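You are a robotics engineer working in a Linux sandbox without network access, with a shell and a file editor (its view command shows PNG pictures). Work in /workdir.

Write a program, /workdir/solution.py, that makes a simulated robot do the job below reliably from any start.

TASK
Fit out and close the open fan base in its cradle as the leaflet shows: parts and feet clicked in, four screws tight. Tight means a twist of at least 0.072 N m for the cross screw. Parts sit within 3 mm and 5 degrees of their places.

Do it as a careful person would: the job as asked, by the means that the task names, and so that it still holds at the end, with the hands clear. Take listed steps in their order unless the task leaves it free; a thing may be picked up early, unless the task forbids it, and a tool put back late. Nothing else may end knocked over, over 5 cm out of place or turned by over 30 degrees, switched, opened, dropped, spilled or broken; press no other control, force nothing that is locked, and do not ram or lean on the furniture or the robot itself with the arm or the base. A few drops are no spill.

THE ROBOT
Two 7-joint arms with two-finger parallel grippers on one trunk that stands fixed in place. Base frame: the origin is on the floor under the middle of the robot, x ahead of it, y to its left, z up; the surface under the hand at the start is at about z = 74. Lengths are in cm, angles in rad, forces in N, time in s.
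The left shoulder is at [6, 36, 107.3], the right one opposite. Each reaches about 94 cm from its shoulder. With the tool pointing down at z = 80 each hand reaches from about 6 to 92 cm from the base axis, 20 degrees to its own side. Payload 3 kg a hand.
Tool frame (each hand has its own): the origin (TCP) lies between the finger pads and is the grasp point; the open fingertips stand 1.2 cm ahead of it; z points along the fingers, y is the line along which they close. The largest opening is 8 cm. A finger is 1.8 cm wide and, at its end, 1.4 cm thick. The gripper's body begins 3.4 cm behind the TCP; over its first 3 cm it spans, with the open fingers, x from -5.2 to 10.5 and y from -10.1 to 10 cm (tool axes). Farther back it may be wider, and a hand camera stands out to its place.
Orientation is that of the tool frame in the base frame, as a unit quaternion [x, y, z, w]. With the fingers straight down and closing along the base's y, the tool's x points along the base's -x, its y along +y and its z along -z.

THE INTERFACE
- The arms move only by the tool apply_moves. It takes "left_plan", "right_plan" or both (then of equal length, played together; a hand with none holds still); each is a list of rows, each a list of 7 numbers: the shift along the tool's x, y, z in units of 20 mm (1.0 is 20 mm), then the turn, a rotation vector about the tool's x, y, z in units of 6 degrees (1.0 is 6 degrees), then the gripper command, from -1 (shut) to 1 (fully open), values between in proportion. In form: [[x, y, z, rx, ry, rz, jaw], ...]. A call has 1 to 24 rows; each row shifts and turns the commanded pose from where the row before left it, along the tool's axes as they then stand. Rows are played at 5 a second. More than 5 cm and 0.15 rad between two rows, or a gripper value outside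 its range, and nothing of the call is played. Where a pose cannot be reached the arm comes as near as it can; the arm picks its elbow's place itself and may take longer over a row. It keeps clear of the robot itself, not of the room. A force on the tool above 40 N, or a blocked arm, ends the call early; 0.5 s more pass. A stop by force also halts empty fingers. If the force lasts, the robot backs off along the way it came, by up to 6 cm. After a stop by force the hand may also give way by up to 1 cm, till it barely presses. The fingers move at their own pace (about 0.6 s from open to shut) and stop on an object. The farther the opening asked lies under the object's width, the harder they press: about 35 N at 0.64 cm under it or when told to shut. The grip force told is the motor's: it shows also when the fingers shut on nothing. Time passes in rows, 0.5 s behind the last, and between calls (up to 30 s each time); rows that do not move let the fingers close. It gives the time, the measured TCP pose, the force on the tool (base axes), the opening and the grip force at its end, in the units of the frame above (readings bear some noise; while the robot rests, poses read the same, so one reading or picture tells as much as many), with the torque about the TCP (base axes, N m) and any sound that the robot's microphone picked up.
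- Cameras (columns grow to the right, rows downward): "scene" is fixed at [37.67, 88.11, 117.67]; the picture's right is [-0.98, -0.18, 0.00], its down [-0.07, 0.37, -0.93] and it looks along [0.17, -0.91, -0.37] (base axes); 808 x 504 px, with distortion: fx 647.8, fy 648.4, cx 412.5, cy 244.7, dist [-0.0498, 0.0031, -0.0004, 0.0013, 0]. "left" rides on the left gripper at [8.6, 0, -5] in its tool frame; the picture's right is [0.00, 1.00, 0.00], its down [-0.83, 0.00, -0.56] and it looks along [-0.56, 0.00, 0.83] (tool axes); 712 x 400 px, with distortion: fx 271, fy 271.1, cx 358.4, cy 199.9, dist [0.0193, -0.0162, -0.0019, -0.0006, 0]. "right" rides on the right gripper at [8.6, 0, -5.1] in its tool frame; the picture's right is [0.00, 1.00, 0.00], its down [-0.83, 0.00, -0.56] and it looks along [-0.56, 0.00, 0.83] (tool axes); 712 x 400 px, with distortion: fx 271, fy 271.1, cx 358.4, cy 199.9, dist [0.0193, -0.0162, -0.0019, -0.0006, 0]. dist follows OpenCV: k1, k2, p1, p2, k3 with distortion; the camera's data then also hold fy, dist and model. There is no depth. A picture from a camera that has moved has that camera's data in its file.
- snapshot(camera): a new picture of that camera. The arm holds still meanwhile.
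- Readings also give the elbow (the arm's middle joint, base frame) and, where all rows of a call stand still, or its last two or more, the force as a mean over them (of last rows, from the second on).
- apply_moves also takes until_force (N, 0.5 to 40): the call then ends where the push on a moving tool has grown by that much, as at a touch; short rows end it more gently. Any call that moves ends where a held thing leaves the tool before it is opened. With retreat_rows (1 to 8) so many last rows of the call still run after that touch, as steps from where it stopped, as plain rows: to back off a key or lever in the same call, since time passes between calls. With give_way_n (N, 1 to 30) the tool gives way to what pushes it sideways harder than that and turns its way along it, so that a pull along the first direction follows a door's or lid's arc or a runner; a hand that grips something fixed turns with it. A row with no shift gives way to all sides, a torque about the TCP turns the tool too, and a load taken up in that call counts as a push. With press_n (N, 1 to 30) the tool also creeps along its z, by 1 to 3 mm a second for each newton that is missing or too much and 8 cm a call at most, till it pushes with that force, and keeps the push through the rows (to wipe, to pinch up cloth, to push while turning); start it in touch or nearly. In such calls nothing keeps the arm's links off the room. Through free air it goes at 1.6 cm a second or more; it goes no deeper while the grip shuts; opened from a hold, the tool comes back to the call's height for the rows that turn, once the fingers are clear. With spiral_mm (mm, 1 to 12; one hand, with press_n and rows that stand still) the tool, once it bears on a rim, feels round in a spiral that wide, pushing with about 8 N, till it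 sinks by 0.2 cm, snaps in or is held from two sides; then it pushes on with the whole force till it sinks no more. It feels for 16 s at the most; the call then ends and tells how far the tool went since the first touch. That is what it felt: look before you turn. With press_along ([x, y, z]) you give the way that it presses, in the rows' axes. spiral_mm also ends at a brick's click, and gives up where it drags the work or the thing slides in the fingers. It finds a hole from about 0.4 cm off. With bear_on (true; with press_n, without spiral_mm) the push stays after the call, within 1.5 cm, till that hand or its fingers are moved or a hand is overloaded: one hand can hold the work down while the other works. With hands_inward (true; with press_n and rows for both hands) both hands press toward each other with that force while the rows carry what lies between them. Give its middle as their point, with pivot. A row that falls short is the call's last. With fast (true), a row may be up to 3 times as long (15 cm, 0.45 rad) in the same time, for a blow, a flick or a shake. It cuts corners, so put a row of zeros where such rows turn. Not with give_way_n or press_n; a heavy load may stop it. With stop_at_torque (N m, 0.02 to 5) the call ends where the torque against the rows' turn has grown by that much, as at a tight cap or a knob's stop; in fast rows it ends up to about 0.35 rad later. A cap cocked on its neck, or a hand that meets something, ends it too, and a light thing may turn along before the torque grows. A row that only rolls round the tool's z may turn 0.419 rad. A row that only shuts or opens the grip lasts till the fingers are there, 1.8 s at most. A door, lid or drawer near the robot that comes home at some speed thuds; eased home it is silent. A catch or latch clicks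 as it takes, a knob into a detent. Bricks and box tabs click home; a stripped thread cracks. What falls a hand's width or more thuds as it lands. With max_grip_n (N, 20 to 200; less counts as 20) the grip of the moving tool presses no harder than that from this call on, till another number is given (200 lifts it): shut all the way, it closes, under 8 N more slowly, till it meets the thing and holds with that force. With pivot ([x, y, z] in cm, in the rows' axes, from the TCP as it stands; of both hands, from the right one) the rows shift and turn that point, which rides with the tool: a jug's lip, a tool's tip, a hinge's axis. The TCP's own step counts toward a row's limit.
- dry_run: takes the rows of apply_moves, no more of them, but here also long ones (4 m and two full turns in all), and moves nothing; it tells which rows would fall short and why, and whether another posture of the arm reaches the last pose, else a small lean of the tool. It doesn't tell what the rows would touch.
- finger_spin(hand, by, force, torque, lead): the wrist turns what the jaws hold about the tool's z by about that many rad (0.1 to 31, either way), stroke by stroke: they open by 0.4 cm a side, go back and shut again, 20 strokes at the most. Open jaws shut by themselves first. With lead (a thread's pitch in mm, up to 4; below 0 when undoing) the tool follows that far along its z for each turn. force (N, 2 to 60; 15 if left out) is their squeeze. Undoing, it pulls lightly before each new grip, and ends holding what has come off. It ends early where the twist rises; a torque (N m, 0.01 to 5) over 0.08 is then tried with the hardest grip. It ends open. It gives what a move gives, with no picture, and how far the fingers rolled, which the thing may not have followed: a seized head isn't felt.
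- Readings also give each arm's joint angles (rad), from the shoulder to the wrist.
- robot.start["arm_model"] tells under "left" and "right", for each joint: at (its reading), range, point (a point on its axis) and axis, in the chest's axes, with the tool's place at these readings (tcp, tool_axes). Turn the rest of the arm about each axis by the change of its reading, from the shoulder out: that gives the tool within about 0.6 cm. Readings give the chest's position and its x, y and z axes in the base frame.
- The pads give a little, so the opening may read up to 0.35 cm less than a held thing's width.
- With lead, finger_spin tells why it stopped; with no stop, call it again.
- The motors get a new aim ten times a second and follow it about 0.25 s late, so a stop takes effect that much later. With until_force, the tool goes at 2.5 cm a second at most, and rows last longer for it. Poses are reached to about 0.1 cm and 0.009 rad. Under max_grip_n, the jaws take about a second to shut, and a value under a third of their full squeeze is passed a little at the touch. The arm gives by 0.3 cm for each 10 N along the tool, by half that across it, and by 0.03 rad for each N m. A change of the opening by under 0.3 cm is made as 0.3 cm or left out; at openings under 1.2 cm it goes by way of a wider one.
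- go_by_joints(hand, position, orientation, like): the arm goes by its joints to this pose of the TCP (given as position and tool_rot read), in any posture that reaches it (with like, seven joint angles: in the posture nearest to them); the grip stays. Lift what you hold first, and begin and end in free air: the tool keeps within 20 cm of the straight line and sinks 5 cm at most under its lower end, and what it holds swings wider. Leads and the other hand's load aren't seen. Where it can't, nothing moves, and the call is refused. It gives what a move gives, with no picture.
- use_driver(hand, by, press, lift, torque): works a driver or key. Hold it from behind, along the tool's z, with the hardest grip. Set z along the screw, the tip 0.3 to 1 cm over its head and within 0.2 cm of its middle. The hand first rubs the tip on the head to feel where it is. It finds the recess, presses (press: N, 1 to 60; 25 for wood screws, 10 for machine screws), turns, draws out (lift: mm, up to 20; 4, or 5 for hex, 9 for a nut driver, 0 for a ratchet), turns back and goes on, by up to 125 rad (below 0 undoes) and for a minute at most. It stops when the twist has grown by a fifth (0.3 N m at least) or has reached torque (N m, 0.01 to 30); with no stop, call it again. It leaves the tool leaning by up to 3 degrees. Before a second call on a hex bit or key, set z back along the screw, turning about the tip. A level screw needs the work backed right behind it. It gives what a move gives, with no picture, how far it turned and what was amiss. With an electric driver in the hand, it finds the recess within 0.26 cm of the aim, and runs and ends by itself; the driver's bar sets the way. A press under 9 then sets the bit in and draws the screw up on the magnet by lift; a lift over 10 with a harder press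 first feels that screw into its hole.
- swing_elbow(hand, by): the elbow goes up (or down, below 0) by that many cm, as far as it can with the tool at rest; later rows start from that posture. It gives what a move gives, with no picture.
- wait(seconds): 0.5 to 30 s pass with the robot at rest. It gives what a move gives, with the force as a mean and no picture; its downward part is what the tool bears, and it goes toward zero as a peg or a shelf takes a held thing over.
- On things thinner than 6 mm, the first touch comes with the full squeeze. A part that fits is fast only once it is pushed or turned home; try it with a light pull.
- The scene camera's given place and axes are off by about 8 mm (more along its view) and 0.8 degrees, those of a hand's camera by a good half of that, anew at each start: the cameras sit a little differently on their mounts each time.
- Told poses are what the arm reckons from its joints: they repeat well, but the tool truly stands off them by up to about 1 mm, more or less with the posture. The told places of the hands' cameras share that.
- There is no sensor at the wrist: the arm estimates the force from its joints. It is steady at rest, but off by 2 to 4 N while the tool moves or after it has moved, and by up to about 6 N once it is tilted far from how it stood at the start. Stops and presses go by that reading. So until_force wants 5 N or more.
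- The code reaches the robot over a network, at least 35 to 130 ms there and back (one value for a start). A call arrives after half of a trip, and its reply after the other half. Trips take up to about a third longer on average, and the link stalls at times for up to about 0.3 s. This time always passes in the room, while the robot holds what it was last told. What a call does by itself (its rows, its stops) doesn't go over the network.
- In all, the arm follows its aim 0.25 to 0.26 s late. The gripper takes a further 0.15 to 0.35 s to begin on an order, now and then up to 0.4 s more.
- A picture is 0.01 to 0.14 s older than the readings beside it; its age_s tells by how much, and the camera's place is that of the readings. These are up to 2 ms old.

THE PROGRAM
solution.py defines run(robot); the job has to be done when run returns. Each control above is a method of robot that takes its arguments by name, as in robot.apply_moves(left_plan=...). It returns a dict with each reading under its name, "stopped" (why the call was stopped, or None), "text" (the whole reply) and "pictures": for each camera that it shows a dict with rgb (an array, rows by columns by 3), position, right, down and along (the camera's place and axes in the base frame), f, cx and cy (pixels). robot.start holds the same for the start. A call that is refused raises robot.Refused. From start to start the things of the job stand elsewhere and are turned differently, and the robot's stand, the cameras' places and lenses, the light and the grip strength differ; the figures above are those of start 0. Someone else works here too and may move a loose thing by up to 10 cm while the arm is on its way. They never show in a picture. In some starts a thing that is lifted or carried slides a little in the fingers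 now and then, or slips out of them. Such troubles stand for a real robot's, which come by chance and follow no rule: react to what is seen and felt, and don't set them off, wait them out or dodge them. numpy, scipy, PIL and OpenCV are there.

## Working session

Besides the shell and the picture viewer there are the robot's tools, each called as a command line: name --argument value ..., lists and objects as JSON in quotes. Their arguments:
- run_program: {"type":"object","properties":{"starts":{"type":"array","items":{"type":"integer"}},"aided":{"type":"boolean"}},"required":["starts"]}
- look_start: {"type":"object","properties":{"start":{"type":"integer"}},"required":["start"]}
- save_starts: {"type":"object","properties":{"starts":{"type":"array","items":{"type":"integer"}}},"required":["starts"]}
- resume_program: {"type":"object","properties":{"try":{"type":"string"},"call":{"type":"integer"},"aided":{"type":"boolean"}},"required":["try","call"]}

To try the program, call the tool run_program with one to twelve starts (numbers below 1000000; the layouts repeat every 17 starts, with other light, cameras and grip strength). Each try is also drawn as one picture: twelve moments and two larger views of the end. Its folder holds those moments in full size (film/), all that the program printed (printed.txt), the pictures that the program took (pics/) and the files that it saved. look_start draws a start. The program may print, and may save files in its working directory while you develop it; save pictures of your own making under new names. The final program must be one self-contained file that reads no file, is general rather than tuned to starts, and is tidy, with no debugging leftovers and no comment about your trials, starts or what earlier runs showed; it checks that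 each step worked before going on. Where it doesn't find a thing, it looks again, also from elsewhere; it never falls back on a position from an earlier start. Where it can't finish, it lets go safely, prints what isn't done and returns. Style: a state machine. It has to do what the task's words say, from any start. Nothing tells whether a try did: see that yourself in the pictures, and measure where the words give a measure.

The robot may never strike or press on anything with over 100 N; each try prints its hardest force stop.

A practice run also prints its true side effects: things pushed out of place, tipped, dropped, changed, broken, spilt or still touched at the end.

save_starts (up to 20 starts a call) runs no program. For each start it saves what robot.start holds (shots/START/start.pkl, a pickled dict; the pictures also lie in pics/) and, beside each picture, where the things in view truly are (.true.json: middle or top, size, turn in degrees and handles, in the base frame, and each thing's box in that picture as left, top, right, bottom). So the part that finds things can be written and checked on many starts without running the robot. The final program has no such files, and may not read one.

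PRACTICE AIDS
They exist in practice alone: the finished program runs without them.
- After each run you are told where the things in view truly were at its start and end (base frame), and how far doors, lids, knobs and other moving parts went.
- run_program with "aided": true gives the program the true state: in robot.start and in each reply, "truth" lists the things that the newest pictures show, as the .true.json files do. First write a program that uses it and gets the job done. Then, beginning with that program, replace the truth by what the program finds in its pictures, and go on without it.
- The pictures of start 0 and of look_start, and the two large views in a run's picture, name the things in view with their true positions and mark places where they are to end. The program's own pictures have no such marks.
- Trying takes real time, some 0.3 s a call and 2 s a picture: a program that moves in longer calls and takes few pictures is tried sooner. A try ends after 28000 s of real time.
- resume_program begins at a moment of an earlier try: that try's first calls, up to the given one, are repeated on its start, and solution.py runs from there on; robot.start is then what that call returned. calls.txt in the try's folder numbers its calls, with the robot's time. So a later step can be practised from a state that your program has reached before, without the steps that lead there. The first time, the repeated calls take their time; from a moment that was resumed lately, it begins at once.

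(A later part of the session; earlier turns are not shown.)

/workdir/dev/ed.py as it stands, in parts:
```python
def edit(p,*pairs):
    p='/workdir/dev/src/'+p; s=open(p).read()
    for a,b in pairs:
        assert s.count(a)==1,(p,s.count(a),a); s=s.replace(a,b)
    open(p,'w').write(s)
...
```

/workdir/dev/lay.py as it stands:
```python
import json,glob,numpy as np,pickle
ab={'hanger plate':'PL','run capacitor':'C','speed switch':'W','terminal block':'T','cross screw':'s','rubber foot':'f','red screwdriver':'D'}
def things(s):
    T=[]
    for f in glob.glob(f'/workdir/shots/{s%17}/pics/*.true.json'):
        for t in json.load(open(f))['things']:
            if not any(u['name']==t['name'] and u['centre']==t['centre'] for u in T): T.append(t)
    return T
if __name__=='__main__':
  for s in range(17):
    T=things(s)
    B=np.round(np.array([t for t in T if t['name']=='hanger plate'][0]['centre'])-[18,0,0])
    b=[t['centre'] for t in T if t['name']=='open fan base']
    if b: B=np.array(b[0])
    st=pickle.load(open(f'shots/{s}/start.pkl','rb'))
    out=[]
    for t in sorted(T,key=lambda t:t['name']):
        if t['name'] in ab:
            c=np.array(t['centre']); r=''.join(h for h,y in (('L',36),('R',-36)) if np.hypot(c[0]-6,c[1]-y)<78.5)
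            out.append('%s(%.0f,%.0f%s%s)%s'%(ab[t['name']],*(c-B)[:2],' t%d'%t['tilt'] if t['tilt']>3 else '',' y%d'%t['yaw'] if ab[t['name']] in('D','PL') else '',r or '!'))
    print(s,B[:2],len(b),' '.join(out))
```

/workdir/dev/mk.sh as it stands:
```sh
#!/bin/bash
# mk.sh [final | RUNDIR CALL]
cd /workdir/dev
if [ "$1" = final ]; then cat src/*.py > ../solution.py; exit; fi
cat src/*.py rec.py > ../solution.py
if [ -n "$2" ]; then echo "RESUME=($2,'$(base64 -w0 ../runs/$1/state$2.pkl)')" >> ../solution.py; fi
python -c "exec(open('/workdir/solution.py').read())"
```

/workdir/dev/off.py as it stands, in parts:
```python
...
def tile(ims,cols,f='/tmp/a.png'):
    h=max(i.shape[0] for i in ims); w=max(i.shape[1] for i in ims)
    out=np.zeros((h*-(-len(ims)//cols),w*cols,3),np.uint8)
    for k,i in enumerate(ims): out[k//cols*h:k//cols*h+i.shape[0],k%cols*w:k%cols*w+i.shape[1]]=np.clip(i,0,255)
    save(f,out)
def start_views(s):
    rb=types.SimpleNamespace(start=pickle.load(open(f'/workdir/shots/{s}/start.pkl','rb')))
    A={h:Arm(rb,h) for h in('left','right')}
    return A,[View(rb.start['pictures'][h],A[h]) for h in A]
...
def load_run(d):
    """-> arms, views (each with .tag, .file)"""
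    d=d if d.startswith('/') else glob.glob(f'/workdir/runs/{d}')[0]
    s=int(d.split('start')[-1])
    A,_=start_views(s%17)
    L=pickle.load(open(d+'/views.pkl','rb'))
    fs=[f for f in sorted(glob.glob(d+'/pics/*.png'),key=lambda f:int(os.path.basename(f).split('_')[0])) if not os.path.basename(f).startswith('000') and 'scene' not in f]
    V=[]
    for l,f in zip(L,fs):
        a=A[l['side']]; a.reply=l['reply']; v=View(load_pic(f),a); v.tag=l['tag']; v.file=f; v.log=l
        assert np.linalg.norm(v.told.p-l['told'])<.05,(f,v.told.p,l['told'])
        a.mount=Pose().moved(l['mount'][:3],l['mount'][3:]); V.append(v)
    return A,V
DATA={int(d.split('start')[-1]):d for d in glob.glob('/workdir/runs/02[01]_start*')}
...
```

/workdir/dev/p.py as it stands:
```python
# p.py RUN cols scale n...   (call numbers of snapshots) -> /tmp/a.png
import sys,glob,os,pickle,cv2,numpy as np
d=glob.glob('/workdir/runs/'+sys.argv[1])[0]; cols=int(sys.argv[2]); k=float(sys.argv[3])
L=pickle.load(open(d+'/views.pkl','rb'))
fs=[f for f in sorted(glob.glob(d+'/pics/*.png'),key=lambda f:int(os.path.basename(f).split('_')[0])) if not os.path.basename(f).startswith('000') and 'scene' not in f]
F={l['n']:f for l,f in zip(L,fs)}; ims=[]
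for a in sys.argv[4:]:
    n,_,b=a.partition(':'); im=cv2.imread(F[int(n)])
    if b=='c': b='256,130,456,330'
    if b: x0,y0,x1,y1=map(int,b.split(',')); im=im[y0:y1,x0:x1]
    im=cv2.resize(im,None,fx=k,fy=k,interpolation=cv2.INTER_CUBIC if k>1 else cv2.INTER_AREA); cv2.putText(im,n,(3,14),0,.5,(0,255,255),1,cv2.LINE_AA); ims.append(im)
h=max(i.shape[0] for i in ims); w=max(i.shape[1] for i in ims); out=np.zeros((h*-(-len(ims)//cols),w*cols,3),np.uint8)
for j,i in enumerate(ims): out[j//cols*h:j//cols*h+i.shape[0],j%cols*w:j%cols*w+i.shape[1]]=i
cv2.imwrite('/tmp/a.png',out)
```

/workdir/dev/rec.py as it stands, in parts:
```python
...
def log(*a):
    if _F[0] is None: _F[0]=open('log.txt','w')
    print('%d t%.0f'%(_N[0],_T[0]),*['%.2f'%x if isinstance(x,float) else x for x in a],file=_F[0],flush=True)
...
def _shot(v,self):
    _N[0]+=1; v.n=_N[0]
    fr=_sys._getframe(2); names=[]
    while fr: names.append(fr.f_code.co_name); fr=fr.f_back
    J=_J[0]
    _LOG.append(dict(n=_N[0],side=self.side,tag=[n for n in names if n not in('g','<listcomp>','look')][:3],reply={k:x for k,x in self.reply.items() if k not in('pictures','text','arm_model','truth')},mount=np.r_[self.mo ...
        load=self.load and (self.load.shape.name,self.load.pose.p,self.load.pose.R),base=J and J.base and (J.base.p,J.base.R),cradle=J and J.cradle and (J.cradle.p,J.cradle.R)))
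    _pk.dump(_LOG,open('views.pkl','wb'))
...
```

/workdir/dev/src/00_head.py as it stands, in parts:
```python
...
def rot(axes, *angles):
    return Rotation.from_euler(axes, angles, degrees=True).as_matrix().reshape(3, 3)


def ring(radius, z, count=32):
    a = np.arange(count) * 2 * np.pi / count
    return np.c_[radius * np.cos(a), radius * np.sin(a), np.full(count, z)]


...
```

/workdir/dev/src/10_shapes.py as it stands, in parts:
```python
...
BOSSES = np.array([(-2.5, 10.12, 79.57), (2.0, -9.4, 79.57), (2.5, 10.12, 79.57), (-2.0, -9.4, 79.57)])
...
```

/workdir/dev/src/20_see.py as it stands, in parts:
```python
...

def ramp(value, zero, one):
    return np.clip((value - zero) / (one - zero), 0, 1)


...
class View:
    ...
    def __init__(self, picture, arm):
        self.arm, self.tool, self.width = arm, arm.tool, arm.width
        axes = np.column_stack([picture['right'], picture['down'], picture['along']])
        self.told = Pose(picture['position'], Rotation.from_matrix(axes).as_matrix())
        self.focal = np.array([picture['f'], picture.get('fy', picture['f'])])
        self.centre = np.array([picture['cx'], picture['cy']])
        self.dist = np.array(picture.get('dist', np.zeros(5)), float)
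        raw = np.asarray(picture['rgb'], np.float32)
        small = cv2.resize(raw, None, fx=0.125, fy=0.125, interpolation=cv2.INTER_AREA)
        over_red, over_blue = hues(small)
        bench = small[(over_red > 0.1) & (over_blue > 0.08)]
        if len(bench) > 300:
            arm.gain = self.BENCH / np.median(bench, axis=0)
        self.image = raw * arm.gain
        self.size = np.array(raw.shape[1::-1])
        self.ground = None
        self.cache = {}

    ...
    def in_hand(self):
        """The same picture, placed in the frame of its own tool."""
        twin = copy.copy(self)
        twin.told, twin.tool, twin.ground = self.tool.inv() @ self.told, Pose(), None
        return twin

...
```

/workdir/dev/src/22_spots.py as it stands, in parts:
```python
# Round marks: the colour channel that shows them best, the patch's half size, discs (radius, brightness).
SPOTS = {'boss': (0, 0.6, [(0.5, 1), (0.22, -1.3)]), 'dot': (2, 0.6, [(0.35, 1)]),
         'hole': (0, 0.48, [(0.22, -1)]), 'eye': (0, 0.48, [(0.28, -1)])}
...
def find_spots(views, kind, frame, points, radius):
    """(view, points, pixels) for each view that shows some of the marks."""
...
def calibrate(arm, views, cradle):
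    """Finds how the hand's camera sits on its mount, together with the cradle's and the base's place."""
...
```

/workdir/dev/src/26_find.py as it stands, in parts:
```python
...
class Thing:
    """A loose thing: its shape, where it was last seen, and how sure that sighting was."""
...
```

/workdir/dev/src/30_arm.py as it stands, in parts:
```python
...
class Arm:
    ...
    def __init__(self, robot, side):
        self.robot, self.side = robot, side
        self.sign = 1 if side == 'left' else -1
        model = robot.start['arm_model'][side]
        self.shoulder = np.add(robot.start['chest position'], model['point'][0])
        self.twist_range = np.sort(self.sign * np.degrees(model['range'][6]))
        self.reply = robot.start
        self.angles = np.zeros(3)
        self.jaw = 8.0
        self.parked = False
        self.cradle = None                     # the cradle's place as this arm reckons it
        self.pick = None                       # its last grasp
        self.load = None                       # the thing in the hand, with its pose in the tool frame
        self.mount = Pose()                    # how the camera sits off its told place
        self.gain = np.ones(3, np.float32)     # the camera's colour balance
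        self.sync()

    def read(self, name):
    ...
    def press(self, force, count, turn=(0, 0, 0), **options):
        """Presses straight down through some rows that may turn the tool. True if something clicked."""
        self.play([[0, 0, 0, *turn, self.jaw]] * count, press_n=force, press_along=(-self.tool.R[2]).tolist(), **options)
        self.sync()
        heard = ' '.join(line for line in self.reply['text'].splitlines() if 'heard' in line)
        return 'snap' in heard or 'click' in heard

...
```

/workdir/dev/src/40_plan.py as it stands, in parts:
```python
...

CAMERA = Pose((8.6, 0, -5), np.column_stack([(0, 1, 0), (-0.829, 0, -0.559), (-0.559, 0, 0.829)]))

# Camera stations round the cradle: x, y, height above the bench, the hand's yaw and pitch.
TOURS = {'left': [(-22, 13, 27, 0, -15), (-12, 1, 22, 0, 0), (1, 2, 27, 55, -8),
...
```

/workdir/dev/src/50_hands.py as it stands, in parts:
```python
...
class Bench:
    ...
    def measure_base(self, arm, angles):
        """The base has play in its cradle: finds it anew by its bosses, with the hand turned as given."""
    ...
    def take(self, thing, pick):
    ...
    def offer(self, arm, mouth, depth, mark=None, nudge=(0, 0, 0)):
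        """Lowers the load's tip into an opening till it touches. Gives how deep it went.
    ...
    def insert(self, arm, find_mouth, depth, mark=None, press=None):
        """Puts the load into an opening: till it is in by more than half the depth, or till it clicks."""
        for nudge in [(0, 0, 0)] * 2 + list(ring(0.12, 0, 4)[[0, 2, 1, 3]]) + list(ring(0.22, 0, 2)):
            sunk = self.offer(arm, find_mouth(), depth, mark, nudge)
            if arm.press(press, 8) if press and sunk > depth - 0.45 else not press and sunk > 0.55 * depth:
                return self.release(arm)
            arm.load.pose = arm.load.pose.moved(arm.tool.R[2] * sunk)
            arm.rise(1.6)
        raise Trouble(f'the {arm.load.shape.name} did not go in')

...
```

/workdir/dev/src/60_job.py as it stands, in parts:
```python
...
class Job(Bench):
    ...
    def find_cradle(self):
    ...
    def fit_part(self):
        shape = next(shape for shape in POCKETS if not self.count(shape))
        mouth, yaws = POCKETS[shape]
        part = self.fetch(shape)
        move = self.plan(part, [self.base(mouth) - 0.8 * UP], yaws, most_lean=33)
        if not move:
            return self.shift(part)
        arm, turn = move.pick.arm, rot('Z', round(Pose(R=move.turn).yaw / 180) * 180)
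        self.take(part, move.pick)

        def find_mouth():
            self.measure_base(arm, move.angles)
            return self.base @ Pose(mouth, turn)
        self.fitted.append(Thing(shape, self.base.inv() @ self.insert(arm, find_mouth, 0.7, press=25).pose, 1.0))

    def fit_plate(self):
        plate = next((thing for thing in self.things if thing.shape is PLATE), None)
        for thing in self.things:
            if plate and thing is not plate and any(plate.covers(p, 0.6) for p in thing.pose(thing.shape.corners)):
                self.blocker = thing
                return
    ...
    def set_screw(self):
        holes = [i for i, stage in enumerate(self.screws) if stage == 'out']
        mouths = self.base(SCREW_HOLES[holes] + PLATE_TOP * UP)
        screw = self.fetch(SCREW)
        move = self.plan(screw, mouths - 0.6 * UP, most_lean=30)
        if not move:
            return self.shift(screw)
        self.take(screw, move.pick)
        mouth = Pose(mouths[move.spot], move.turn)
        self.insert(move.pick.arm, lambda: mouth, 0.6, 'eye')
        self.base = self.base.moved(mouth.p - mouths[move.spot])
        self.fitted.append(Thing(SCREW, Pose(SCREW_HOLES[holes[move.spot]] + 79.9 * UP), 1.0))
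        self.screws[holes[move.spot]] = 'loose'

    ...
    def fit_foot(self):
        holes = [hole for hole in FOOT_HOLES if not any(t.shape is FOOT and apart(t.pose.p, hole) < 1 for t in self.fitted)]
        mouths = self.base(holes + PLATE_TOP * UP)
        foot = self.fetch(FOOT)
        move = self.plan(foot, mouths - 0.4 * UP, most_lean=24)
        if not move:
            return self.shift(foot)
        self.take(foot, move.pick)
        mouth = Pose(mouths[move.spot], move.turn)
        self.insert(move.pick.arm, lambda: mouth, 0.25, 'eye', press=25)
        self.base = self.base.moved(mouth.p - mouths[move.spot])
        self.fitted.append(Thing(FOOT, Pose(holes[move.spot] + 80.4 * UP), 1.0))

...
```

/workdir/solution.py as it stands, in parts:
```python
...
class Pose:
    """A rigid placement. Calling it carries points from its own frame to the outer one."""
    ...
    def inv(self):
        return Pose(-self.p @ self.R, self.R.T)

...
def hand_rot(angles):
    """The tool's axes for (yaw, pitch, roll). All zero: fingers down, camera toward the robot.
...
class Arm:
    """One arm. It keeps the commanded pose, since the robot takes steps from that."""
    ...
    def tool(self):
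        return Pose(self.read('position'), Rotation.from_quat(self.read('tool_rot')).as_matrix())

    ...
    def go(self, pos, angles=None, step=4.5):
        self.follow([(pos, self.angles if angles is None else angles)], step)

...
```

```bash
cd /workdir/dev; cat > e11.py <<'E'
np.set_printoptions(precision=3,suppress=True,linewidth=200)
def run(robot):
    a=Arm(robot,'left')
    def cam(p): return Pose(p['position'],Rotation.from_matrix(np.column_stack([p['right'],p['down'],p['along']])).as_matrix())
    def d(P,Q): m=P.inv()@Q; return np.r_[m.p,Rotation.from_matrix(m.R).as_rotvec(degrees=True)].round(2)
    M=a.tool.inv()@cam(robot.start['pictures']['left'])
    for i,(pos,ang) in enumerate([((55,15,92),(-90,0,0)),((55,10,92),(-90,0,0)),((55,10,91),(-90,0,0)),((60,10,91),(40,-10,0)),((60.3,10,91),(40,-10,0))]):
        a.go(np.array(pos,float),np.array(ang,float)); T=a.tool; C=Pose(pos,hand_rot(ang))
        r=robot.snapshot(camera='left')
        if i==0: print([k for k in r],r['text'][:200])
        r2=robot.snapshot(camera='left')
        w=robot.wait(seconds=1); a.reply=w
        r3=robot.snapshot(camera='left')
        print('reply',d(C,T),'snap',*[d(C,cam(x['pictures']['left'])@M.inv()) for x in(r,r2,r3)],'wait',d(C,a.tool),sep='\n ')
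E
cat src/*.py e11.py > ../solution.py
```

```text
(no output)
```

run_program --starts '[10]' --aided true

```text
start 10: the program ran to its end; ended at 19 s after 25 calls; force stops 0; side effects: none; picture: runs/024_start10/film.png
truly, at the start (base frame, cm): hanger plate middle [77.2, 1.0, 74.6], turned -88.0 degrees; run capacitor middle [64.2, 23.0, 74.9], turned -106.0 degrees; speed switch middle [77.8, 18.9, 75.0], turned -48.0 degrees; terminal block middle [82.1, 27.4, 74.9], turned -168.0 degrees; cross screw middle [47.5, 2.1, 74.8], turned 180.0 degrees; cross screw middle [69.2, -15.9, 74.8], turned -40.0 degrees; cross screw middle [68.8, -21.1, 74.8], turned 133.0 degrees; cross screw middle [69.7, 11.4, 74.8], turned 108.0 degrees; rubber foot middle [75.2, -8.9, 75.1], turned 73.0 degrees; rubber foot middle [49.1, -10.0, 75.0], turned -145.0 degrees; rubber foot middle [46.8, -17.9, 75.0], turned -27.0 degrees; red screwdriver middle [64.7, -27.0, 75.5], turned -1.0 degrees; felt ring middle [52.5, -41.5, 74.7], turned -90.0 degrees; open fan base middle [59.0, 1.0, 77.5], turned -90.0 degrees; sleeve bush middle [58.5, -41.5, 74.7], turned -90.0 degrees; solder tube middle [61.0, 42.4, 87.2], turned -90.0 degrees
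truly, at the end (base frame, cm): hanger plate middle [77.2, 1.0, 74.6], turned -88.0 degrees; run capacitor middle [64.2, 23.0, 74.9], turned -106.0 degrees; speed switch middle [77.8, 18.9, 75.0], turned -48.0 degrees; terminal block middle [82.1, 27.4, 74.9], turned -168.0 degrees; cross screw middle [47.5, 2.1, 74.8], turned 180.0 degrees; cross screw middle [69.2, -15.9, 74.8], turned -40.0 degrees; cross screw middle [68.8, -21.1, 74.8], turned 133.0 degrees; cross screw middle [69.7, 11.4, 74.8], turned 108.0 degrees; rubber foot middle [75.2, -8.9, 75.1], turned 73.0 degrees; rubber foot middle [49.1, -10.0, 75.0], turned -145.0 degrees; rubber foot middle [46.8, -17.9, 75.0], turned -27.0 degrees; open fan base middle [59.0, 1.0, 77.5], turned -90.0 degrees; red screwdriver middle [64.7, -27.0, 75.5], turned -1.0 degrees; felt ring middle [52.5, -41.5, 74.7], turned -90.0 degrees; sleeve bush middle [58.5, -41.5, 74.7], turned -90.0 degrees; shaft spacer middle [64.5, -41.5, 74.6], turned -90.0 degrees
['stopped', 'text', 'taken', 'truth', 'pictures'] taken
reply
 [ 0.01  0.07 -0.08  0.08  0.08  0.32]
 snap
 [-0.15  0.07 -0.06  0.09  0.05  0.16]
 [-0.16  0.06 -0.04  0.1   0.05  0.1 ]
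 [-0.15  0.04 -0.04  0.1   0.05 -0.  ]
 wait
 [-0.02  0.05 -0.04  0.08  0.08  0.  ]
reply
 [-0.03  0.   -0.03  0.08  0.24 -0.08]
 snap
 [-0.14  0.04 -0.04  0.13  0.14 -0.05]
 [-0.16  0.03 -0.04  0.12  0.11 -0.01]
 [-0.12  0.03 -0.05  0.1   0.07 -0.01]
 wait
 [-0.01  0.02 -0.03  0.08  0.08  0.  ]
reply
 [-0.04  0.01  0.    0.08  0.08  0.  ]
 snap
 [-0.13  0.06 -0.02  0.14  0.08 -0.01]
 [-0.13  0.06 -0.02  0.14  0.08 -0.01]
 [-0.12  0.06 -0.04  0.12  0.07 -0.02]
 wait
 [-0.04  0.02 -0.03  0.08  0.08  0.  ]
reply
 [-0.02 -0.04 -0.07 -0.26  0.16 -0.21]
 snap
 [ 0.03  0.01 -0.06 -0.22  0.25 -0.16]
 [ 0.05 -0.   -0.05 -0.22  0.25 -0.1 ]
 [ 0.05 -0.   -0.05 -0.23  0.22  0.01]
 wait
 [-0.02 -0.04 -0.08 -0.17  0.19 -0.05]
reply
 [ 0.02 -0.03 -0.05 -0.28  0.16  0.05]
 snap
 [ 0.05  0.03 -0.01 -0.29  0.23  0.01]
 [ 0.05  0.03 -0.02 -0.28  0.23  0.01]
 [ 0.05  0.03 -0.01 -0.26  0.22  0.02]
 wait
 [ 0.01 -0.04 -0.05 -0.17  0.19 -0.05]
```

```bash
cd /workdir/dev; cat > t15.py <<'E'
from off import *
np.set_printoptions(precision=3)
for r in ('023_start10','023_start6','021_start5'):
  A,V=load_run(r)
  for side in('left','right'):
    W=[v for v in V if v.arm.side==side]
    P=np.array([v.tool.p for v in W]); Cp=np.array([v.told.p for v in W]); R=np.array([v.told.R@CAMERA.R.T for v in W]); q=np.array([v.log['reply'][side+'_joint angles'] for v in W])
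    D=Cp-P
    M=np.concatenate([R,np.tile(np.eye(3),(len(W),1,1))],2).reshape(-1,6); x=np.linalg.lstsq(M,D.ravel(),rcond=None)[0]; res=(D.ravel()-M@x).reshape(-1,3)
    x0=np.linalg.lstsq(M[:,:3],D.ravel(),rcond=None)[0]; r0=(D.ravel()-M[:,:3]@x0).reshape(-1,3)
    print(r,side,len(W),'mount',x[:3],'world',x[3:],'res',res.std(0),'without world',r0.std(0))
E
python t15.py
```

```text
023_start10 left 65 mount [ 8.6   -0.006 -5.075] world [-0.055 -0.076 -0.003] res [0.015 0.021 0.017] without world [0.032 0.04  0.019]
023_start10 right 6 mount [ 8.626 -0.012 -5.148] world [ 0.076 -0.003 -0.012] res [0.017 0.013 0.013] without world [0.016 0.016 0.012]
023_start6 left 35 mount [ 8.598  0.006 -5.052] world [-0.056  0.08   0.012] res [0.016 0.02  0.016] without world [0.034 0.034 0.016]
023_start6 right 60 mount [ 8.604  0.009 -5.077] world [-0.018 -0.068  0.04 ] res [0.019 0.019 0.018] without world [0.027 0.023 0.019]
021_start5 left 15 mount [ 8.606 -0.016 -5.084] world [-0.1    0.016 -0.02 ] res [0.019 0.02  0.019] without world [0.034 0.034 0.02 ]
021_start5 right 30 mount [ 8.6   -0.022 -5.072] world [ 0.048 -0.075  0.047] res [0.021 0.021 0.02 ] without world [0.037 0.037 0.021]
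```

```bash
cd /workdir/dev; cat > t15.py <<'E'
from off import *
np.set_printoptions(precision=3)
X=[]
for s in DATA:
  A,V=load_run(DATA[s])
  for side in('left','right'):
    W=[v for v in V if v.arm.side==side]
    P=np.array([v.tool.p for v in W]); Cp=np.array([v.told.p for v in W]); R=np.array([v.tool.R for v in W])
    D=Cp-P
    M=np.concatenate([R,np.tile(np.eye(3),(len(W),1,1))],2).reshape(-1,6); x=np.linalg.lstsq(M,D.ravel(),rcond=None)[0]
    r=np.mean([Rotation.from_matrix(v.tool.R.T@v.told.R@CAMERA.R.T).as_rotvec(degrees=True) for v in W],0)
    v0=start_views(s)[1][side=='right']
    X.append(np.r_[x[:3],r,v0.told.p-v0.tool([8.6,0,-5.04])-x[3:],np.linalg.norm(x[3:])])
print(np.mean(X,0),np.std(X,0),sep='\n')
E
python t15.py
```

```text
[ 8.62   0.001 -5.026  0.001 -0.227  0.019 -0.017  0.001 -0.014  0.103]
[0.005 0.006 0.03  0.033 0.026 0.064 0.014 0.019 0.036 0.016]
```

```bash
cd /workdir/dev; cat > /tmp/e.py <<'E'
import sys; sys.path.insert(0,'/workdir/dev')
from ed import *
edit('40_plan.py',("""CAMERA = Pose((8.6, 0, -5), np.column_stack([(0, 1, 0), (-0.829, 0, -0.559), (-0.559, 0, 0.829)]))

""",""))
edit('20_see.py',("""def ramp(value""","""CAMERA = Pose((8.62, 0, -5.05), rot('YZ', -34.22, 90))       # in its hand's frame; axes: right, down, along


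def ramp(value"""),
("""        self.arm, self.tool, self.width = arm, arm.tool, arm.width
""","""        self.arm, self.width = arm, arm.width
"""),
("""        self.told = Pose(picture['position'], Rotation.from_matrix(axes).as_matrix())
""","""        self.told = Pose(picture['position'] - arm.skew, Rotation.from_matrix(axes).as_matrix())
        self.tool = self.told @ CAMERA.inv()
"""),
("self.tool.inv() @ self.told, Pose(), None","CAMERA, Pose(), None"))
edit('30_arm.py',("""        self.gain = np.ones(3, np.float32)     # the camera's colour balance
""","""        self.gain = np.ones(3, np.float32)     # the camera's colour balance
        self.skew = robot.start['pictures'][side]['position'] - self.tool(CAMERA.p)
"""))
edit('22_spots.py',("'boss': (0, 0.6, [(0.5, 1), (0.22, -1.3)])","'boss': (0, 0.4, [(0.22, -1)])"))
edit('60_job.py',("""        self.take(part, move.pick)

        def find_mouth():
            self.measure_base(arm, move.angles)
            return self.base @ Pose(mouth, turn)
        self.fitted.append(Thing(shape, self.base.inv() @ self.insert(arm, find_mouth, 0.7, press=25).pose, 1.0))
""","""        self.measure_base(arm, move.angles)
        self.take(part, move.pick)

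        def find_mouth(again):
            if again:
                self.measure_base(arm, move.angles)
            return self.base @ Pose(mouth, turn)
        self.fitted.append(Thing(shape, self.base.inv() @ self.insert(arm, find_mouth, 0.7, press=True).pose, 1.0))
"""),("lambda: mouth, 0.6","lambda again: mouth, 0.6"),("lambda: mouth, 0.25, 'eye', press=25","lambda again: mouth, 0.25, 'eye', press=True"))
edit('50_hands.py',("lambda: mouth","lambda again: mouth"),
("""        for nudge in [(0, 0, 0)] * 2 + list(ring(0.12, 0, 4)[[0, 2, 1, 3]]) + list(ring(0.22, 0, 2)):
            sunk = self.offer(arm, find_mouth(), depth, mark, nudge)
            if arm.press(press, 8) if press and sunk > depth - 0.45 else not press and sunk > 0.55 * depth:
""","""        for attempt, nudge in enumerate([(0, 0, 0)] * 2 + list(ring(0.12, 0, 4)[[0, 2, 1, 3]]) + list(ring(0.22, 0, 2))):
            sunk = self.offer(arm, find_mouth(attempt), depth, mark, nudge)
            if (arm.press(26, 8) or arm.press(30, 10)) if press and sunk > depth - 0.5 else not press and sunk > 0.55 * depth:
"""))
E
python /tmp/e.py; cat > t16.py <<'E'
from off import *
cal={}
for s in sorted(DATA):
    A,V=load_run(DATA[s]); C,_=find_cradle(start_views(s)[1]); o=[]
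    for h in('right','left'):
        a=A[h]; a.mount=Pose(); W=[v for v in V if v.arm is a and v.tag=='tour']
        C,B,good=calibrate(a,W,C); nb=sum(len(x[1]) for x in find_spots(W,'boss',B,BOSSES,.3))
        cal[s,h]=(np.r_[a.mount.p,Rotation.from_matrix(a.mount.R).as_rotvec()],C.p,C.R,B.p,B.R); o.append('%d %d %s %s'%(good,nb,C.p[:2],(B.p-C.p)[:2]))
    print(s,*o)
pickle.dump(cal,open('cal.pkl','wb'))
E
python t16.py
```

```text
Traceback (most recent call last):
  File "/workdir/dev/t16.py", line 4, in <module>
    A,V=load_run(DATA[s]); C,_=find_cradle(start_views(s)[1]); o=[]
        ~~~~~~~~^^^^^^^^^
  File "/workdir/dev/off.py", line 27, in load_run
    assert np.linalg.norm(v.told.p-l['told'])<.05,(f,v.told.p,l['told'])
           ^^^^^^^^^^^^^^^^^^^^^^^^^^^^^^^^^^^^^^
AssertionError: ('/workdir/runs/021_start0/pics/003_left.png', array([ 37.48,  24.76, 101.03]), array([ 37.39,  24.72, 101.02]))
```

```bash
cd /workdir/dev; sed -i "s/a.reply=l\['reply'\]; v=View/a.reply=l['reply']; a.skew=l.get('skew',a.skew); v=View/; s/<.05,(f,v.told/<.2,(f,v.told/" off.py; sed -i "s/told=v.told.p,jaw/skew=self.skew,told=v.told.p,jaw/" rec.py; python t16.py; ./mk.sh
```

```text
0 65 18 [58.93 11.06] [ 0.01 -0.  ] 58 18 [59.02 11.04] [-0.   -0.01]
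1 65 18 [58.98 -8.89] [-0. -0.] 56 18 [59.01 -9.02] [-0.  0.]
2 69 20 [64.   -9.08] [ 0.01 -0.  ] 58 18 [64.05 -8.98] [-0.  0.]
3 65 18 [59.02  1.01] [ 0.   -0.01] 56 18 [59.01  0.99] [-0.   -0.01]
4 61 18 [58.94  1.02] [ 0.   -0.01] 61 18 [58.9   1.04] [ 0.   -0.01]
5 67 19 [59.02 -9.01] [-0.  0.] 60 18 [59.09 -9.05] [-0.01  0.02]
7 60 18 [59.05  0.92] [0. 0.] 59 18 [59.01  0.97] [-0.    0.01]
8 67 19 [63.99 -3.98] [0. 0.] 63 18 [64.01 -4.01] [-0.    0.01]
9 62 18 [64.03 -4.  ] [-0. -0.] 60 17 [64.07 -4.01] [-0.01  0.  ]
10 63 17 [59.    0.99] [ 0.01 -0.  ] 60 17 [58.98  0.97] [ 0. -0.]
11 66 19 [63.96 11.01] [0.01 0.  ] 60 18 [64.   11.03] [0.01 0.01]
12 63 18 [59.04 -4.04] [0.02 0.  ] 61 18 [59.04 -4.01] [-0.    0.01]
13 65 18 [58.96  1.13] [ 0.   -0.03] 60 19 [59.01  1.03] [ 0.   -0.01]
14 62 18 [59.1   0.95] [ 0.01 -0.02] 57 18 [58.95  1.1 ] [0.01 0.01]
15 69 19 [58.92 -4.03] [0.   0.01] 60 18 [59.08 -4.03] [-0.01  0.01]
16 63 17 [59.03  1.03] [-0.01 -0.01] 56 19 [58.95  0.98] [ 0. -0.]
```

run_program --starts '[10,13,14]'

```text
start 10: the program ran to its end; ended at 1160 s after 733 calls; force stops 0; side effects: fb driver is still touched; picture: runs/025_start10/film.png
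truly, at the start (base frame, cm): hanger plate middle [77.2, 1.0, 74.6], turned -88.0 degrees; run capacitor middle [64.2, 23.0, 74.9], turned -106.0 degrees; speed switch middle [77.8, 18.9, 75.0], turned -48.0 degrees; terminal block middle [82.1, 27.4, 74.9], turned -168.0 degrees; cross screw middle [47.5, 2.1, 74.8], turned 180.0 degrees; cross screw middle [69.2, -15.9, 74.8], turned -40.0 degrees; cross screw middle [68.8, -21.1, 74.8], turned 133.0 degrees; cross screw middle [69.7, 11.4, 74.8], turned 108.0 degrees; rubber foot middle [75.2, -8.9, 75.1], turned 73.0 degrees; rubber foot middle [49.1, -10.0, 75.0], turned -145.0 degrees; rubber foot middle [46.8, -17.9, 75.0], turned -27.0 degrees; red screwdriver middle [64.7, -27.0, 75.5], turned -1.0 degrees; felt ring middle [52.5, -41.5, 74.7], turned -90.0 degrees; open fan base middle [59.0, 1.0, 77.5], turned -90.0 degrees; sleeve bush middle [58.5, -41.5, 74.7], turned -90.0 degrees; solder tube middle [61.0, 42.4, 87.2], turned -90.0 degrees
truly, at the end (base frame, cm): hanger plate middle [59.0, 1.0, 80.3], turned -91.0 degrees; cross screw middle [61.8, 11.0, 79.4], turned -105.0 degrees; cross screw middle [60.7, -8.5, 79.4], turned 14.0 degrees; cross screw middle [56.7, -8.4, 79.4], turned -69.0 degrees; rubber foot middle [40.8, 6.9, 75.0], turned 71.0 degrees; rubber foot middle [49.1, -10.0, 75.0], turned -145.0 degrees; rubber foot middle [46.8, -17.9, 75.0], turned -27.0 degrees; red screwdriver middle [35.4, -49.4, 100.0], turned 169.0 degrees; solder tube middle [61.0, 42.4, 87.2], turned -90.0 degrees; studded end shield middle [55.0, -52.0, 78.1], turned -84.0 degrees; felt ring middle [52.5, -41.5, 74.7], turned -90.0 degrees; sleeve bush middle [58.5, -41.5, 74.7], turned -90.0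 degrees
tighten: the screwdriver did not get a screw tight
return_driver: the screwdriver did not meet the holder
return_driver: the screwdriver did not meet the holder
return_driver: the screwdriver did not meet the holder
return_driver: the screwdriver did not meet the holder
END 8 ['tight', 'tight', 'tight', 'tight'] t 1160

start 13: the program ran to its end; ended at 605 s after 384 calls; force stops 4, the hardest at 40 N; side effects: none; picture: runs/025_start13/film.png
truly, at the start (base frame, cm): hanger plate middle [76.5, -0.6, 74.6], turned -87.0 degrees; run capacitor middle [78.5, 15.7, 74.9], turned -125.0 degrees; speed switch middle [52.4, 28.3, 75.0], turned 121.0 degrees; terminal block middle [43.8, -0.1, 74.9], turned 52.0 degrees; cross screw middle [46.8, -5.3, 74.8], turned -133.0 degrees; cross screw middle [78.5, -10.1, 74.9], turned 169.0 degrees; cross screw middle [81.1, -7.8, 74.9], turned 144.0 degrees; cross screw middle [48.2, -1.5, 74.8], turned -147.0 degrees; rubber foot middle [77.9, -5.0, 75.1], turned 142.0 degrees; rubber foot middle [50.3, -14.9, 75.0], turned 31.0 degrees; rubber foot middle [46.1, -16.2, 75.0], turned -151.0 degrees; solder tube middle [61.0, 42.4, 87.2], turned -90.0 degrees; fuse tube middle [61.0, 49.2, 86.2], turned -90.0 degrees; round capacitor middle [61.0, 56.0, 86.9], turned -90.0 degrees; open fan base middle [59.0, 1.0, 77.5], turned -90.0 degrees; red screwdriver middle [72.3, -24.8, 75.5], turned 27.0 degrees
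truly, at the end (base frame, cm): hanger plate middle [76.6, -0.5, 74.6], turned -87.0 degrees; run capacitor middle [58.9, 6.1, 77.9], turned -90.0 degrees; speed switch middle [58.8, 0.5, 78.2], turned 90.0 degrees; terminal block middle [58.9, -5.2, 78.0], turned 90.0 degrees; cross screw middle [46.8, -5.3, 74.8], turned -133.0 degrees; cross screw middle [61.4, -18.4, 76.0], turned 171.0 degrees; cross screw middle [65.4, -18.2, 76.0], turned 128.0 degrees; cross screw middle [47.5, -1.7, 74.3], turned -97.0 degrees; rubber foot middle [78.6, -5.5, 75.0], turned -136.0 degrees; rubber foot middle [50.3, -14.9, 75.0], turned 31.0 degrees; rubber foot middle [46.1, -16.2, 75.0], turned -151.0 degrees; checked towel middle [41.1, 69.5, 83.6], its own corners [[27.0, 51.7, 83.6], [55.0, 51.8, 83.6], [54.3, 87.2, 83.6], [27.4, 87.4, 83.6]], 99% lying open; fuse tube middle [61.0, 49.2, 86.2], turned -90.0 degrees; solder tube middle [61.0, 42.4, 87.2], turned -90.0 degrees; round capacitor middle [61.0, 56.0, 86.9], turned -90.0 degrees; oil bottle middle [61.0, 62.8, 89.0], turned -90.0 degrees
make_room: the left arm stopped: stopped in row 1 (left hand): the force on the tool passed its limit at 40 N (the readings are from after the stop); the commanded pose is now the measured one
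make_room: the right arm stopped: stopped in row 2 (right hand): the force on the tool passed its limit at 40 N (the readings are from after the stop); the commanded pose is now the measured one
make_room: the right arm stopped: stopped in row 21 (right hand): the force on the tool passed its limit at 40 N (the readings are from after the stop); the commanded pose is now the measured one
make_room: the right arm stopped: stopped in row 2 (right hand): the force on the tool passed its limit at 40 N (the readings are from after the stop); the commanded pose is now the measured one
END 3 ['out', 'out', 'out', 'out'] t 605

start 14: the program ran to its end; ended at 1577 s after 1138 calls; force stops 1, the hardest at 40 N; side effects: none; picture: runs/025_start14/film.png
truly, at the start (base frame, cm): hanger plate middle [77.2, 1.0, 74.6], turned -88.0 degrees; run capacitor middle [43.2, 4.0, 74.9], turned -126.0 degrees; speed switch middle [71.0, 22.3, 75.0], turned 174.0 degrees; terminal block middle [63.5, 28.0, 74.9], turned -179.0 degrees; cross screw middle [48.4, 9.5, 74.8], turned -80.0 degrees; cross screw middle [75.1, -21.6, 74.8], turned 124.0 degrees; cross screw middle [79.2, -5.1, 74.9], turned 79.0 degrees; cross screw middle [44.0, -14.3, 74.8], turned -24.0 degrees; rubber foot middle [73.8, -8.6, 75.1], turned 57.0 degrees; rubber foot middle [68.9, -17.0, 75.0], turned -72.0 degrees; rubber foot middle [69.7, -22.1, 75.0], turned 49.0 degrees; solder tube middle [61.0, 42.4, 87.2], turned -90.0 degrees; red screwdriver middle [62.7, -31.6, 75.5], turned -20.0 degrees; sleeve bush middle [58.5, -41.5, 74.7], turned -90.0 degrees; felt ring middle [52.5, -41.5, 74.7], turned -90.0 degrees; shaft spacer middle [64.5, -41.5, 74.6], turned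 -90.0 degrees
truly, at the end (base frame, cm): hanger plate middle [59.0, 0.9, 80.3], turned -92.0 degrees; run capacitor middle [59.2, 6.2, 77.9], turned -92.0 degrees; speed switch middle [59.0, 0.5, 78.1], turned 88.0 degrees; terminal block middle [58.8, -5.1, 78.0], turned 88.0 degrees; cross screw middle [60.6, -8.5, 79.4], turned -116.0 degrees; cross screw middle [75.2, -21.9, 74.8], turned 123.0 degrees; cross screw middle [61.8, 10.9, 79.4], turned 34.0 degrees; rubber foot middle [49.2, 1.2, 74.9], turned 114.0 degrees; rubber foot middle [68.9, -17.0, 75.0], turned -72.0 degrees; rubber foot middle [69.7, -22.1, 75.0], turned 49.0 degrees; checked towel middle [41.1, 69.5, 83.6], its own corners [[27.0, 51.7, 83.6], [55.0, 51.8, 83.6], [54.3, 87.2, 83.6], [27.4, 87.4, 83.6]], 99% lying open; fuse tube middle [61.0, 49.2, 86.2], turned -90.0 degrees; solder tube middle [61.0, 42.4, 87.2], turned -90.0 degrees; round capacitor middle [61.0, 56.0, 86.9], turned -90.0 degrees; oil bottle middle [61.0, 62.8, 89.0], turned -90.0 degrees; studded end shield middle [55.0, -52.0, 78.1], turned -84.0 degrees
fit_part: the capacitor did not go in
fit_part: the capacitor did not go in
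set_screw: the screw did not go in
set_screw: the screw did not go in
set_screw: the screw did not go in
set_screw: the screw did not go in
END 7 ['down', 'down', 'down', 'out'] t 1577
```

```bash
cd /workdir/runs; awk '/STATE fit_part/{f=1} f' 025_start10/log.txt | grep -v -e locate -e 'recheck follow' -e ' roll ' -e 'recheck take' -e 'settle' -e 'tip None F.*w[34]' | awk '/STATE tighten/{exit} 1' | sed 's/ M\[[^]]*\]//; s/  */ /g' | cut -c1-150 | head -150
```

```text
39 t77 STATE fit_part cpu 15
45 t85 inspect capacitor True [64.33 23.25 74.86] r[-16.6 0. 0. ] tilt 0
45 t85 plan left cost 5.4 lean -12 spin 270 pick [64.41 23.49 76.29] [-107. -12. 0.] open 3.1 hold [-0.54 -0. 1.35] -> spot 0 [-90. -12. 0.]
49 t90 base [59.01 0.98 0. ] r[0. 0. 0.]
59 t104 took capacitor 1.91 [-0.64 -0. 1.47] z[12. 0.]
61 t107 load 0.86 [-0.64 -0. 1.47] z[12. 0.] -> [-0.65 0.08 1.47] z[11.9 -0. ] 
66 t113 touch True l tcp [58.99 6.84 79.57] tip [59.08 6.51 77.11] F[-1.1 -1.4 2.2] w1.91
66 t113 offer [59. 6.58 77.8 ] sunk 0.69
67 t115 ! ['heard: snap'] None 
67 t115 press True l tcp [59.05 6.8 79.43] tip [59.15 6.47 76.98] F[-6.8 3.5 25. ] w1.91
69 t119 STATE fit_part cpu 16
76 t127 inspect switch True [77.79 18.83 74.96] r[42.3 0. 0. ] tilt 0
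76 t127 plan left cost 1.9 lean 0 spin 270 pick [77.79 18.83 76.01] [-48. -0. 0.] open 4.1 hold [0. 0. 1.05] -> spot 0 [-90. 0. 0.]
80 t132 base [59.07 0.91 0. ] r[0. 0. 0.]
90 t146 took switch 2.94 [-0.01 0. 1.04] z[0. 0.]
92 t149 load 0.67 [-0.01 0. 1.04] z[0. 0.] -> [-0.03 0.05 1.04] z[0.1 0.1] 
95 t153 touch True l tcp [59.05 0.49 79.16] tip [59.1 0.47 77.12] F[ 0.2 -0.4 1.5] w2.94
95 t153 offer [59.07 0.51 77.8 ] sunk 0.68
96 t156 ! ['heard: snap'] None 
96 t156 press True l tcp [59.15 0.39 79. ] tip [59.21 0.36 76.96] F[-6.9 5.1 24.5] w2.94
98 t159 STATE fit_part cpu 17
105 t170 inspect terminal block True [82.06 27.29 74.93] r[101.9 0. 0. ] tilt 0
105 t170 plan left cost 5.2 lean 0 spin 0 pick [82.06 27.29 76.08] [102. -0. 0.] open 3.1 hold [0. 0. 1.15] -> spot 0 [0. 0. 0.]
110 t179 base [59.12 0.93 0. ] r[-0.1 0. 0. ]
120 t195 took terminal block 1.91 [0.03 0. 1.03] z[0. 0.]
122 t198 load 0.71 [0.03 0. 1.03] z[0. 0.] -> [0.01 0.06 1.03] z[ 0.3 -0. ] 
127 t205 touch True l tcp [59.11 -5.05 79.11] tip [59.1 -4.99 77.2 ] F[-1.2 0.6 2.3] w1.91
127 t205 offer [59.11 -4.97 77.8 ] sunk 0.60
128 t207 ! ['heard: snap'] None 
128 t207 press True l tcp [59.16 -5.1 78.96] tip [59.16 -5.05 77.05] F[-9. 4.9 26.9] w1.91
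130 t210 STATE fit_plate cpu 18
130 t210 STATE make_room cpu 18
131 t212 ! ['heard: pop'] None 
138 t223 inspect foot True [75.16 -8.98 75.28] r[2.7 0. 0. ] tilt 0
138 t223 plan right cost 3.3 lean 0 spin 15 pick [75.16 -8.98 76.18] [18. -0. 0.] open 2.8 hold [0. 0. 0.9] -> spot 3 [15. 0. 0.]
148 t246 touch False r tcp [75.24 -8.95 76.1 ] tip None F[-0.1 1. 1.1] w2.88
150 t249 took foot 1.62 [-0.01 0. 0.82] z[0. 0.]
152 t252 load 0.70 [-0.01 0. 0.82] z[0. 0.] -> [-0.08 0. 0.82] z[-0. -0.] 
157 t257 touch True r tcp [40.88 6.92 75.94] tip [40.96 6.94 73.97] F[0.6 1.8 2.5] w1.62
157 t257 offer [40.96 6.92 74. ] sunk 0.03
159 t260 STATE fit_plate cpu 20
167 t272 inspect plate True [77.22 1.02 74.08] r[2. 0. 0.] tilt 0
167 t272 plan right cost 3.7 lean -9 spin 180 pick [77.47 1.48 75.63] [182. -9. 0.] open 4.4 hold [-0.51 0.45 1.49] -> spot 0 [180. -9. 0.]
171 t278 base [59.1 0.84 0. ] r[0.1 0. 0. ]
181 t293 took plate 3.19 [-0.56 0.45 1.45] z[ 9. -0.]
183 t295 load 0.87 [-0.56 0.45 1.45] z[ 9. -0.] -> [-0.56 0.5 1.45] z[ 9.4 -0.1] 
188 t300 touch True r tcp [59.46 1.27 81.31] tip [59.14 0.78 79.68] F[-0.1 2.1 -1.9] w3.19
188 t300 offer [59.1 0.84 79.9 ] sunk 0.22
195 t308 recheck measure_plate [193, 195] plate 0.89 d [ 0.02 -0.01 0.05] [59.12 0.82 79.75] r[ 0.4 0.1 -0.2]
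195 t308 STATE set_screw cpu 22
201 t314 inspect screw True [47.48 2.14 74.79] r[-2.7 0. 0. ] tilt 0
201 t314 plan right cost 3.4 lean 0 spin 15 pick [47.48 2.14 76.11] [12. -0. 0.] open 2.0 hold [0. 0. 1.33] -> spot 0 [15. 0. 0.]
209 t332 touch False r tcp [47.6 2.08 76.08] tip None F[-0.3 2.4 0.9] w1.99
211 t334 took screw 0.80 [0.04 0. 1.29] z[0. 0.]
213 t336 load 0.69 [0.04 0. 1.29] z[0. 0.] -> [0.04 0.01 1.29] z[ 0. -0.] 
213 t336 spot 213 eye [ 0.05 -0.07 0. ]
218 t342 touch True r tcp [56.54 10.97 81.13] tip [56.48 10.98 79.06] F[1.2 5.3 0.3] w0.80
218 t342 offer [56.6 10.86 79.7 ] sunk 0.64
220 t344 STATE run_down cpu 26
223 t347 recheck run_down [223] screw 0.42 d [-0.15 0.07 -0. ] [56.45 10.93 79.9 ] r[ 0.4 0. -0.1]
226 t352 touch True r tcp [56.48 10.93 81.12] tip None F[1.9 0.8 2.2] w1.78
274 t453 touch True r tcp [56.37 10.9 81.44] tip None F[0.7 2.7 0.8] w0.00
275 t454 STATE set_screw cpu 26
282 t463 inspect screw True [ 68.8 -21.04 74.83] r[-0.8 0. 0. ] tilt 0
282 t463 plan right cost 3.6 lean -3 spin 180 pick [ 69.16 -21.05 76.23] [179. -3. 0.] open 2.0 hold [-0.43 -0. 1.37] -> spot 0 [120. -3. 0.]
290 t475 touch False r tcp [ 69.14 -21.02 76.18] tip None F[0.4 2.3 1.1] w1.99
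292 t478 took screw 0.80 [-0.42 -0. 1.33] z[ 3. -0.]
294 t481 load 0.74 [-0.42 -0. 1.33] z[ 3. -0.] -> [-0.43 0.02 1.33] z[ 3. -0.] 
294 t481 spot 294 eye [-0.34 0.07 0. ]
298 t485 touch True r tcp [61.12 -8.84 81.25] tip [60.92 -8.53 79.12] F[0.9 2.1 1.5] w0.80
298 t485 offer [60.9 -8.56 79.7 ] sunk 0.58
300 t488 STATE run_down cpu 29
303 t493 recheck run_down [303] screw 0.43 d [0.03 0. 0. ] [60.93 -8.55 79.9 ] r[0.4 0.3 0.1]
308 t499 touch True r tcp [60.87 -8.55 81.12] tip None F[-0.1 0.5 1.3] w1.81
356 t596 touch True r tcp [60.89 -8.56 81.44] tip None F[-1.4 0.7 2.4] w0.00
357 t597 STATE set_screw cpu 29
364 t605 inspect screw True [ 69.21 -15.86 74.82] r[-8.8 0. 0. ] tilt 0
364 t605 plan right cost 3.5 lean 0 spin 195 pick [ 69.21 -15.86 76.14] [186. -0. 0.] open 2.0 hold [0. 0. 1.33] -> spot 0 [180. 0. 0.]
372 t619 touch False r tcp [ 69.17 -15.88 76.02] tip None F[-0.9 2.4 1.2] w1.97
374 t621 took screw 0.80 [0.02 0. 1.2 ] z[0. 0.]
376 t624 load 0.68 [0.02 0. 1.2 ] z[0. 0.] -> [-0.02 0. 1.2 ] z[0. 0.] 
376 t624 spot 376 eye [0.38 0.16 0. ]
381 t630 touch True r tcp [61.63 11.16 81.12] tip [61.61 11.16 79.14] F[-0.2 0.8 1.5] w0.80
381 t630 offer [61.65 11.12 79.7 ] sunk 0.56
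383 t633 STATE run_down cpu 32
387 t641 recheck run_down [387] screw 0.45 d [-0. 0.12 0. ] [61.64 11.24 79.9 ] r[ 0.4 -0.3 -0.5]
392 t647 touch True r tcp [61.73 11.32 81.13] tip None F[-0.3 1.8 0.7] w1.81
440 t747 touch True r tcp [61.7 11.27 81.43] tip None F[0.3 1.7 1.9] w0.00
441 t748 STATE set_screw cpu 32
448 t755 inspect screw True [69.69 11.42 74.81] r[-0.1 0. 0. ] tilt 0
448 t755 plan right cost 4.5 lean -3 spin 180 pick [70.04 11.42 76.2 ] [180. -3. 0.] open 2.0 hold [-0.43 -0. 1.37] -> spot 0 [75. -3. 0.]
455 t769 touch False r tcp [70.06 11.45 76.17] tip None F[0.2 3. 3.1] w1.97
457 t771 took screw 0.80 [-0.43 -0. 1.34] z[ 3. -0.]
459 t775 load 0.75 [-0.43 -0. 1.34] z[ 3. -0.] -> [-0.45 0.02 1.34] z[ 3. -0.] 
459 t775 spot 459 eye [-0.05 0.3 0. ]
464 t781 touch True r tcp [57.13 -8.52 81.24] tip [57.21 -8.14 79.1 ] F[-1. 2.3 1.4] w0.80
464 t781 offer [57.24 -8.13 79.7 ] sunk 0.60
466 t783 STATE run_down cpu 36
469 t787 recheck run_down [469] screw 0.45 d [-0.05 -0.1 -0. ] [57.19 -8.23 79.9 ] r[ 0.4 0.2 -0.1]
471 t791 touch True r tcp [57.21 -8.11 81.13] tip None F[-0.8 1.9 0.6] w1.78
519 t888 touch True r tcp [57.06 -8.21 81.45] tip None F[0.2 1.2 0.9] w0.00
520 t889 STATE take_driver cpu 36
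527 t898 inspect screwdriver True [ 63.51 -26.98 75.42] r[-91.2 0.5 88.7] tilt 89
527 t898 plan right cost 12.0 lean -90 spin 75 pick [ 57.22 -27.04 76.23] [-1. -1. 15.] open 4.4 hold [-6.3 0. 0.7] -> spot 0 [-45. -90. 0.]
538 t918 took screwdriver 3.32 [-6.36 0. 0.78] z[90. -0.]
540 t926 touch True r tcp [ 62.03 -20.92 93.69] tip [ 61.55 -20.31 76.13] F[-0.1 2.6 3.6] w3.32
541 t927 press False r tcp [ 62.05 -20.92 93.68] tip [ 61.55 -20.31 76.12] F[0. 2.2 9. ] w3.32
542 t929 press False r tcp [ 62.03 -20.81 93.77] tip [ 63.11 -21.69 76.24] F[0.1 3.4 8.6] w3.34
543 t930 press False r tcp [ 62. -20.82 93.84] tip [ 63.13 -21.74 76.28] F[0.2 3.7 9.5] w3.32
544 t932 press False r tcp [ 62.01 -20.84 93.95] tip [ 63.09 -21.75 76.35] F[-0.3 3.8 6. ] w3.32
545 t933 press False r tcp [ 62.01 -20.81 93.99] tip [ 63.16 -21.76 76.36] F[-1.2 2.6 7.8] w3.32
546 t934 press False r tcp [ 62.01 -20.87 94.07] tip [ 63.16 -21.85 76.41] F[-0.5 1.7 8.9] w3.32
547 t936 press False r tcp [ 61.98 -20.89 94.14] tip [ 63.17 -21.86 76.45] F[0.6 1.6 7.9] w3.30
548 t937 press False r tcp [ 62. -20.76 94.17] tip [ 63.2 -21.8 76.45] F[0.4 2.3 8.7] w3.30
549 t939 press False r tcp [ 61.99 -20.8 94.2 ] tip [ 63.24 -21.78 76.46] F[0.4 2.4 7.4] w3.28
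550 t940 press False r tcp [ 61.92 -20.8 94.2 ] tip [ 63.2 -21.85 76.44] F[-0.3 2.9 7.2] w3.28
551 t941 press False r tcp [ 61.88 -20.75 94.21] tip [ 63.21 -21.89 76.45] F[-0.7 2.1 7.1] w3.28
552 t943 press False r tcp [ 61.84 -20.69 94.21] tip [ 63.15 -21.85 76.43] F[-0.9 2.3 4.8] w3.28
553 t944 press False r tcp [ 61.82 -20.62 94.19] tip [ 63.11 -21.87 76.41] F[-1.4 2.7 7.3] w3.28
```

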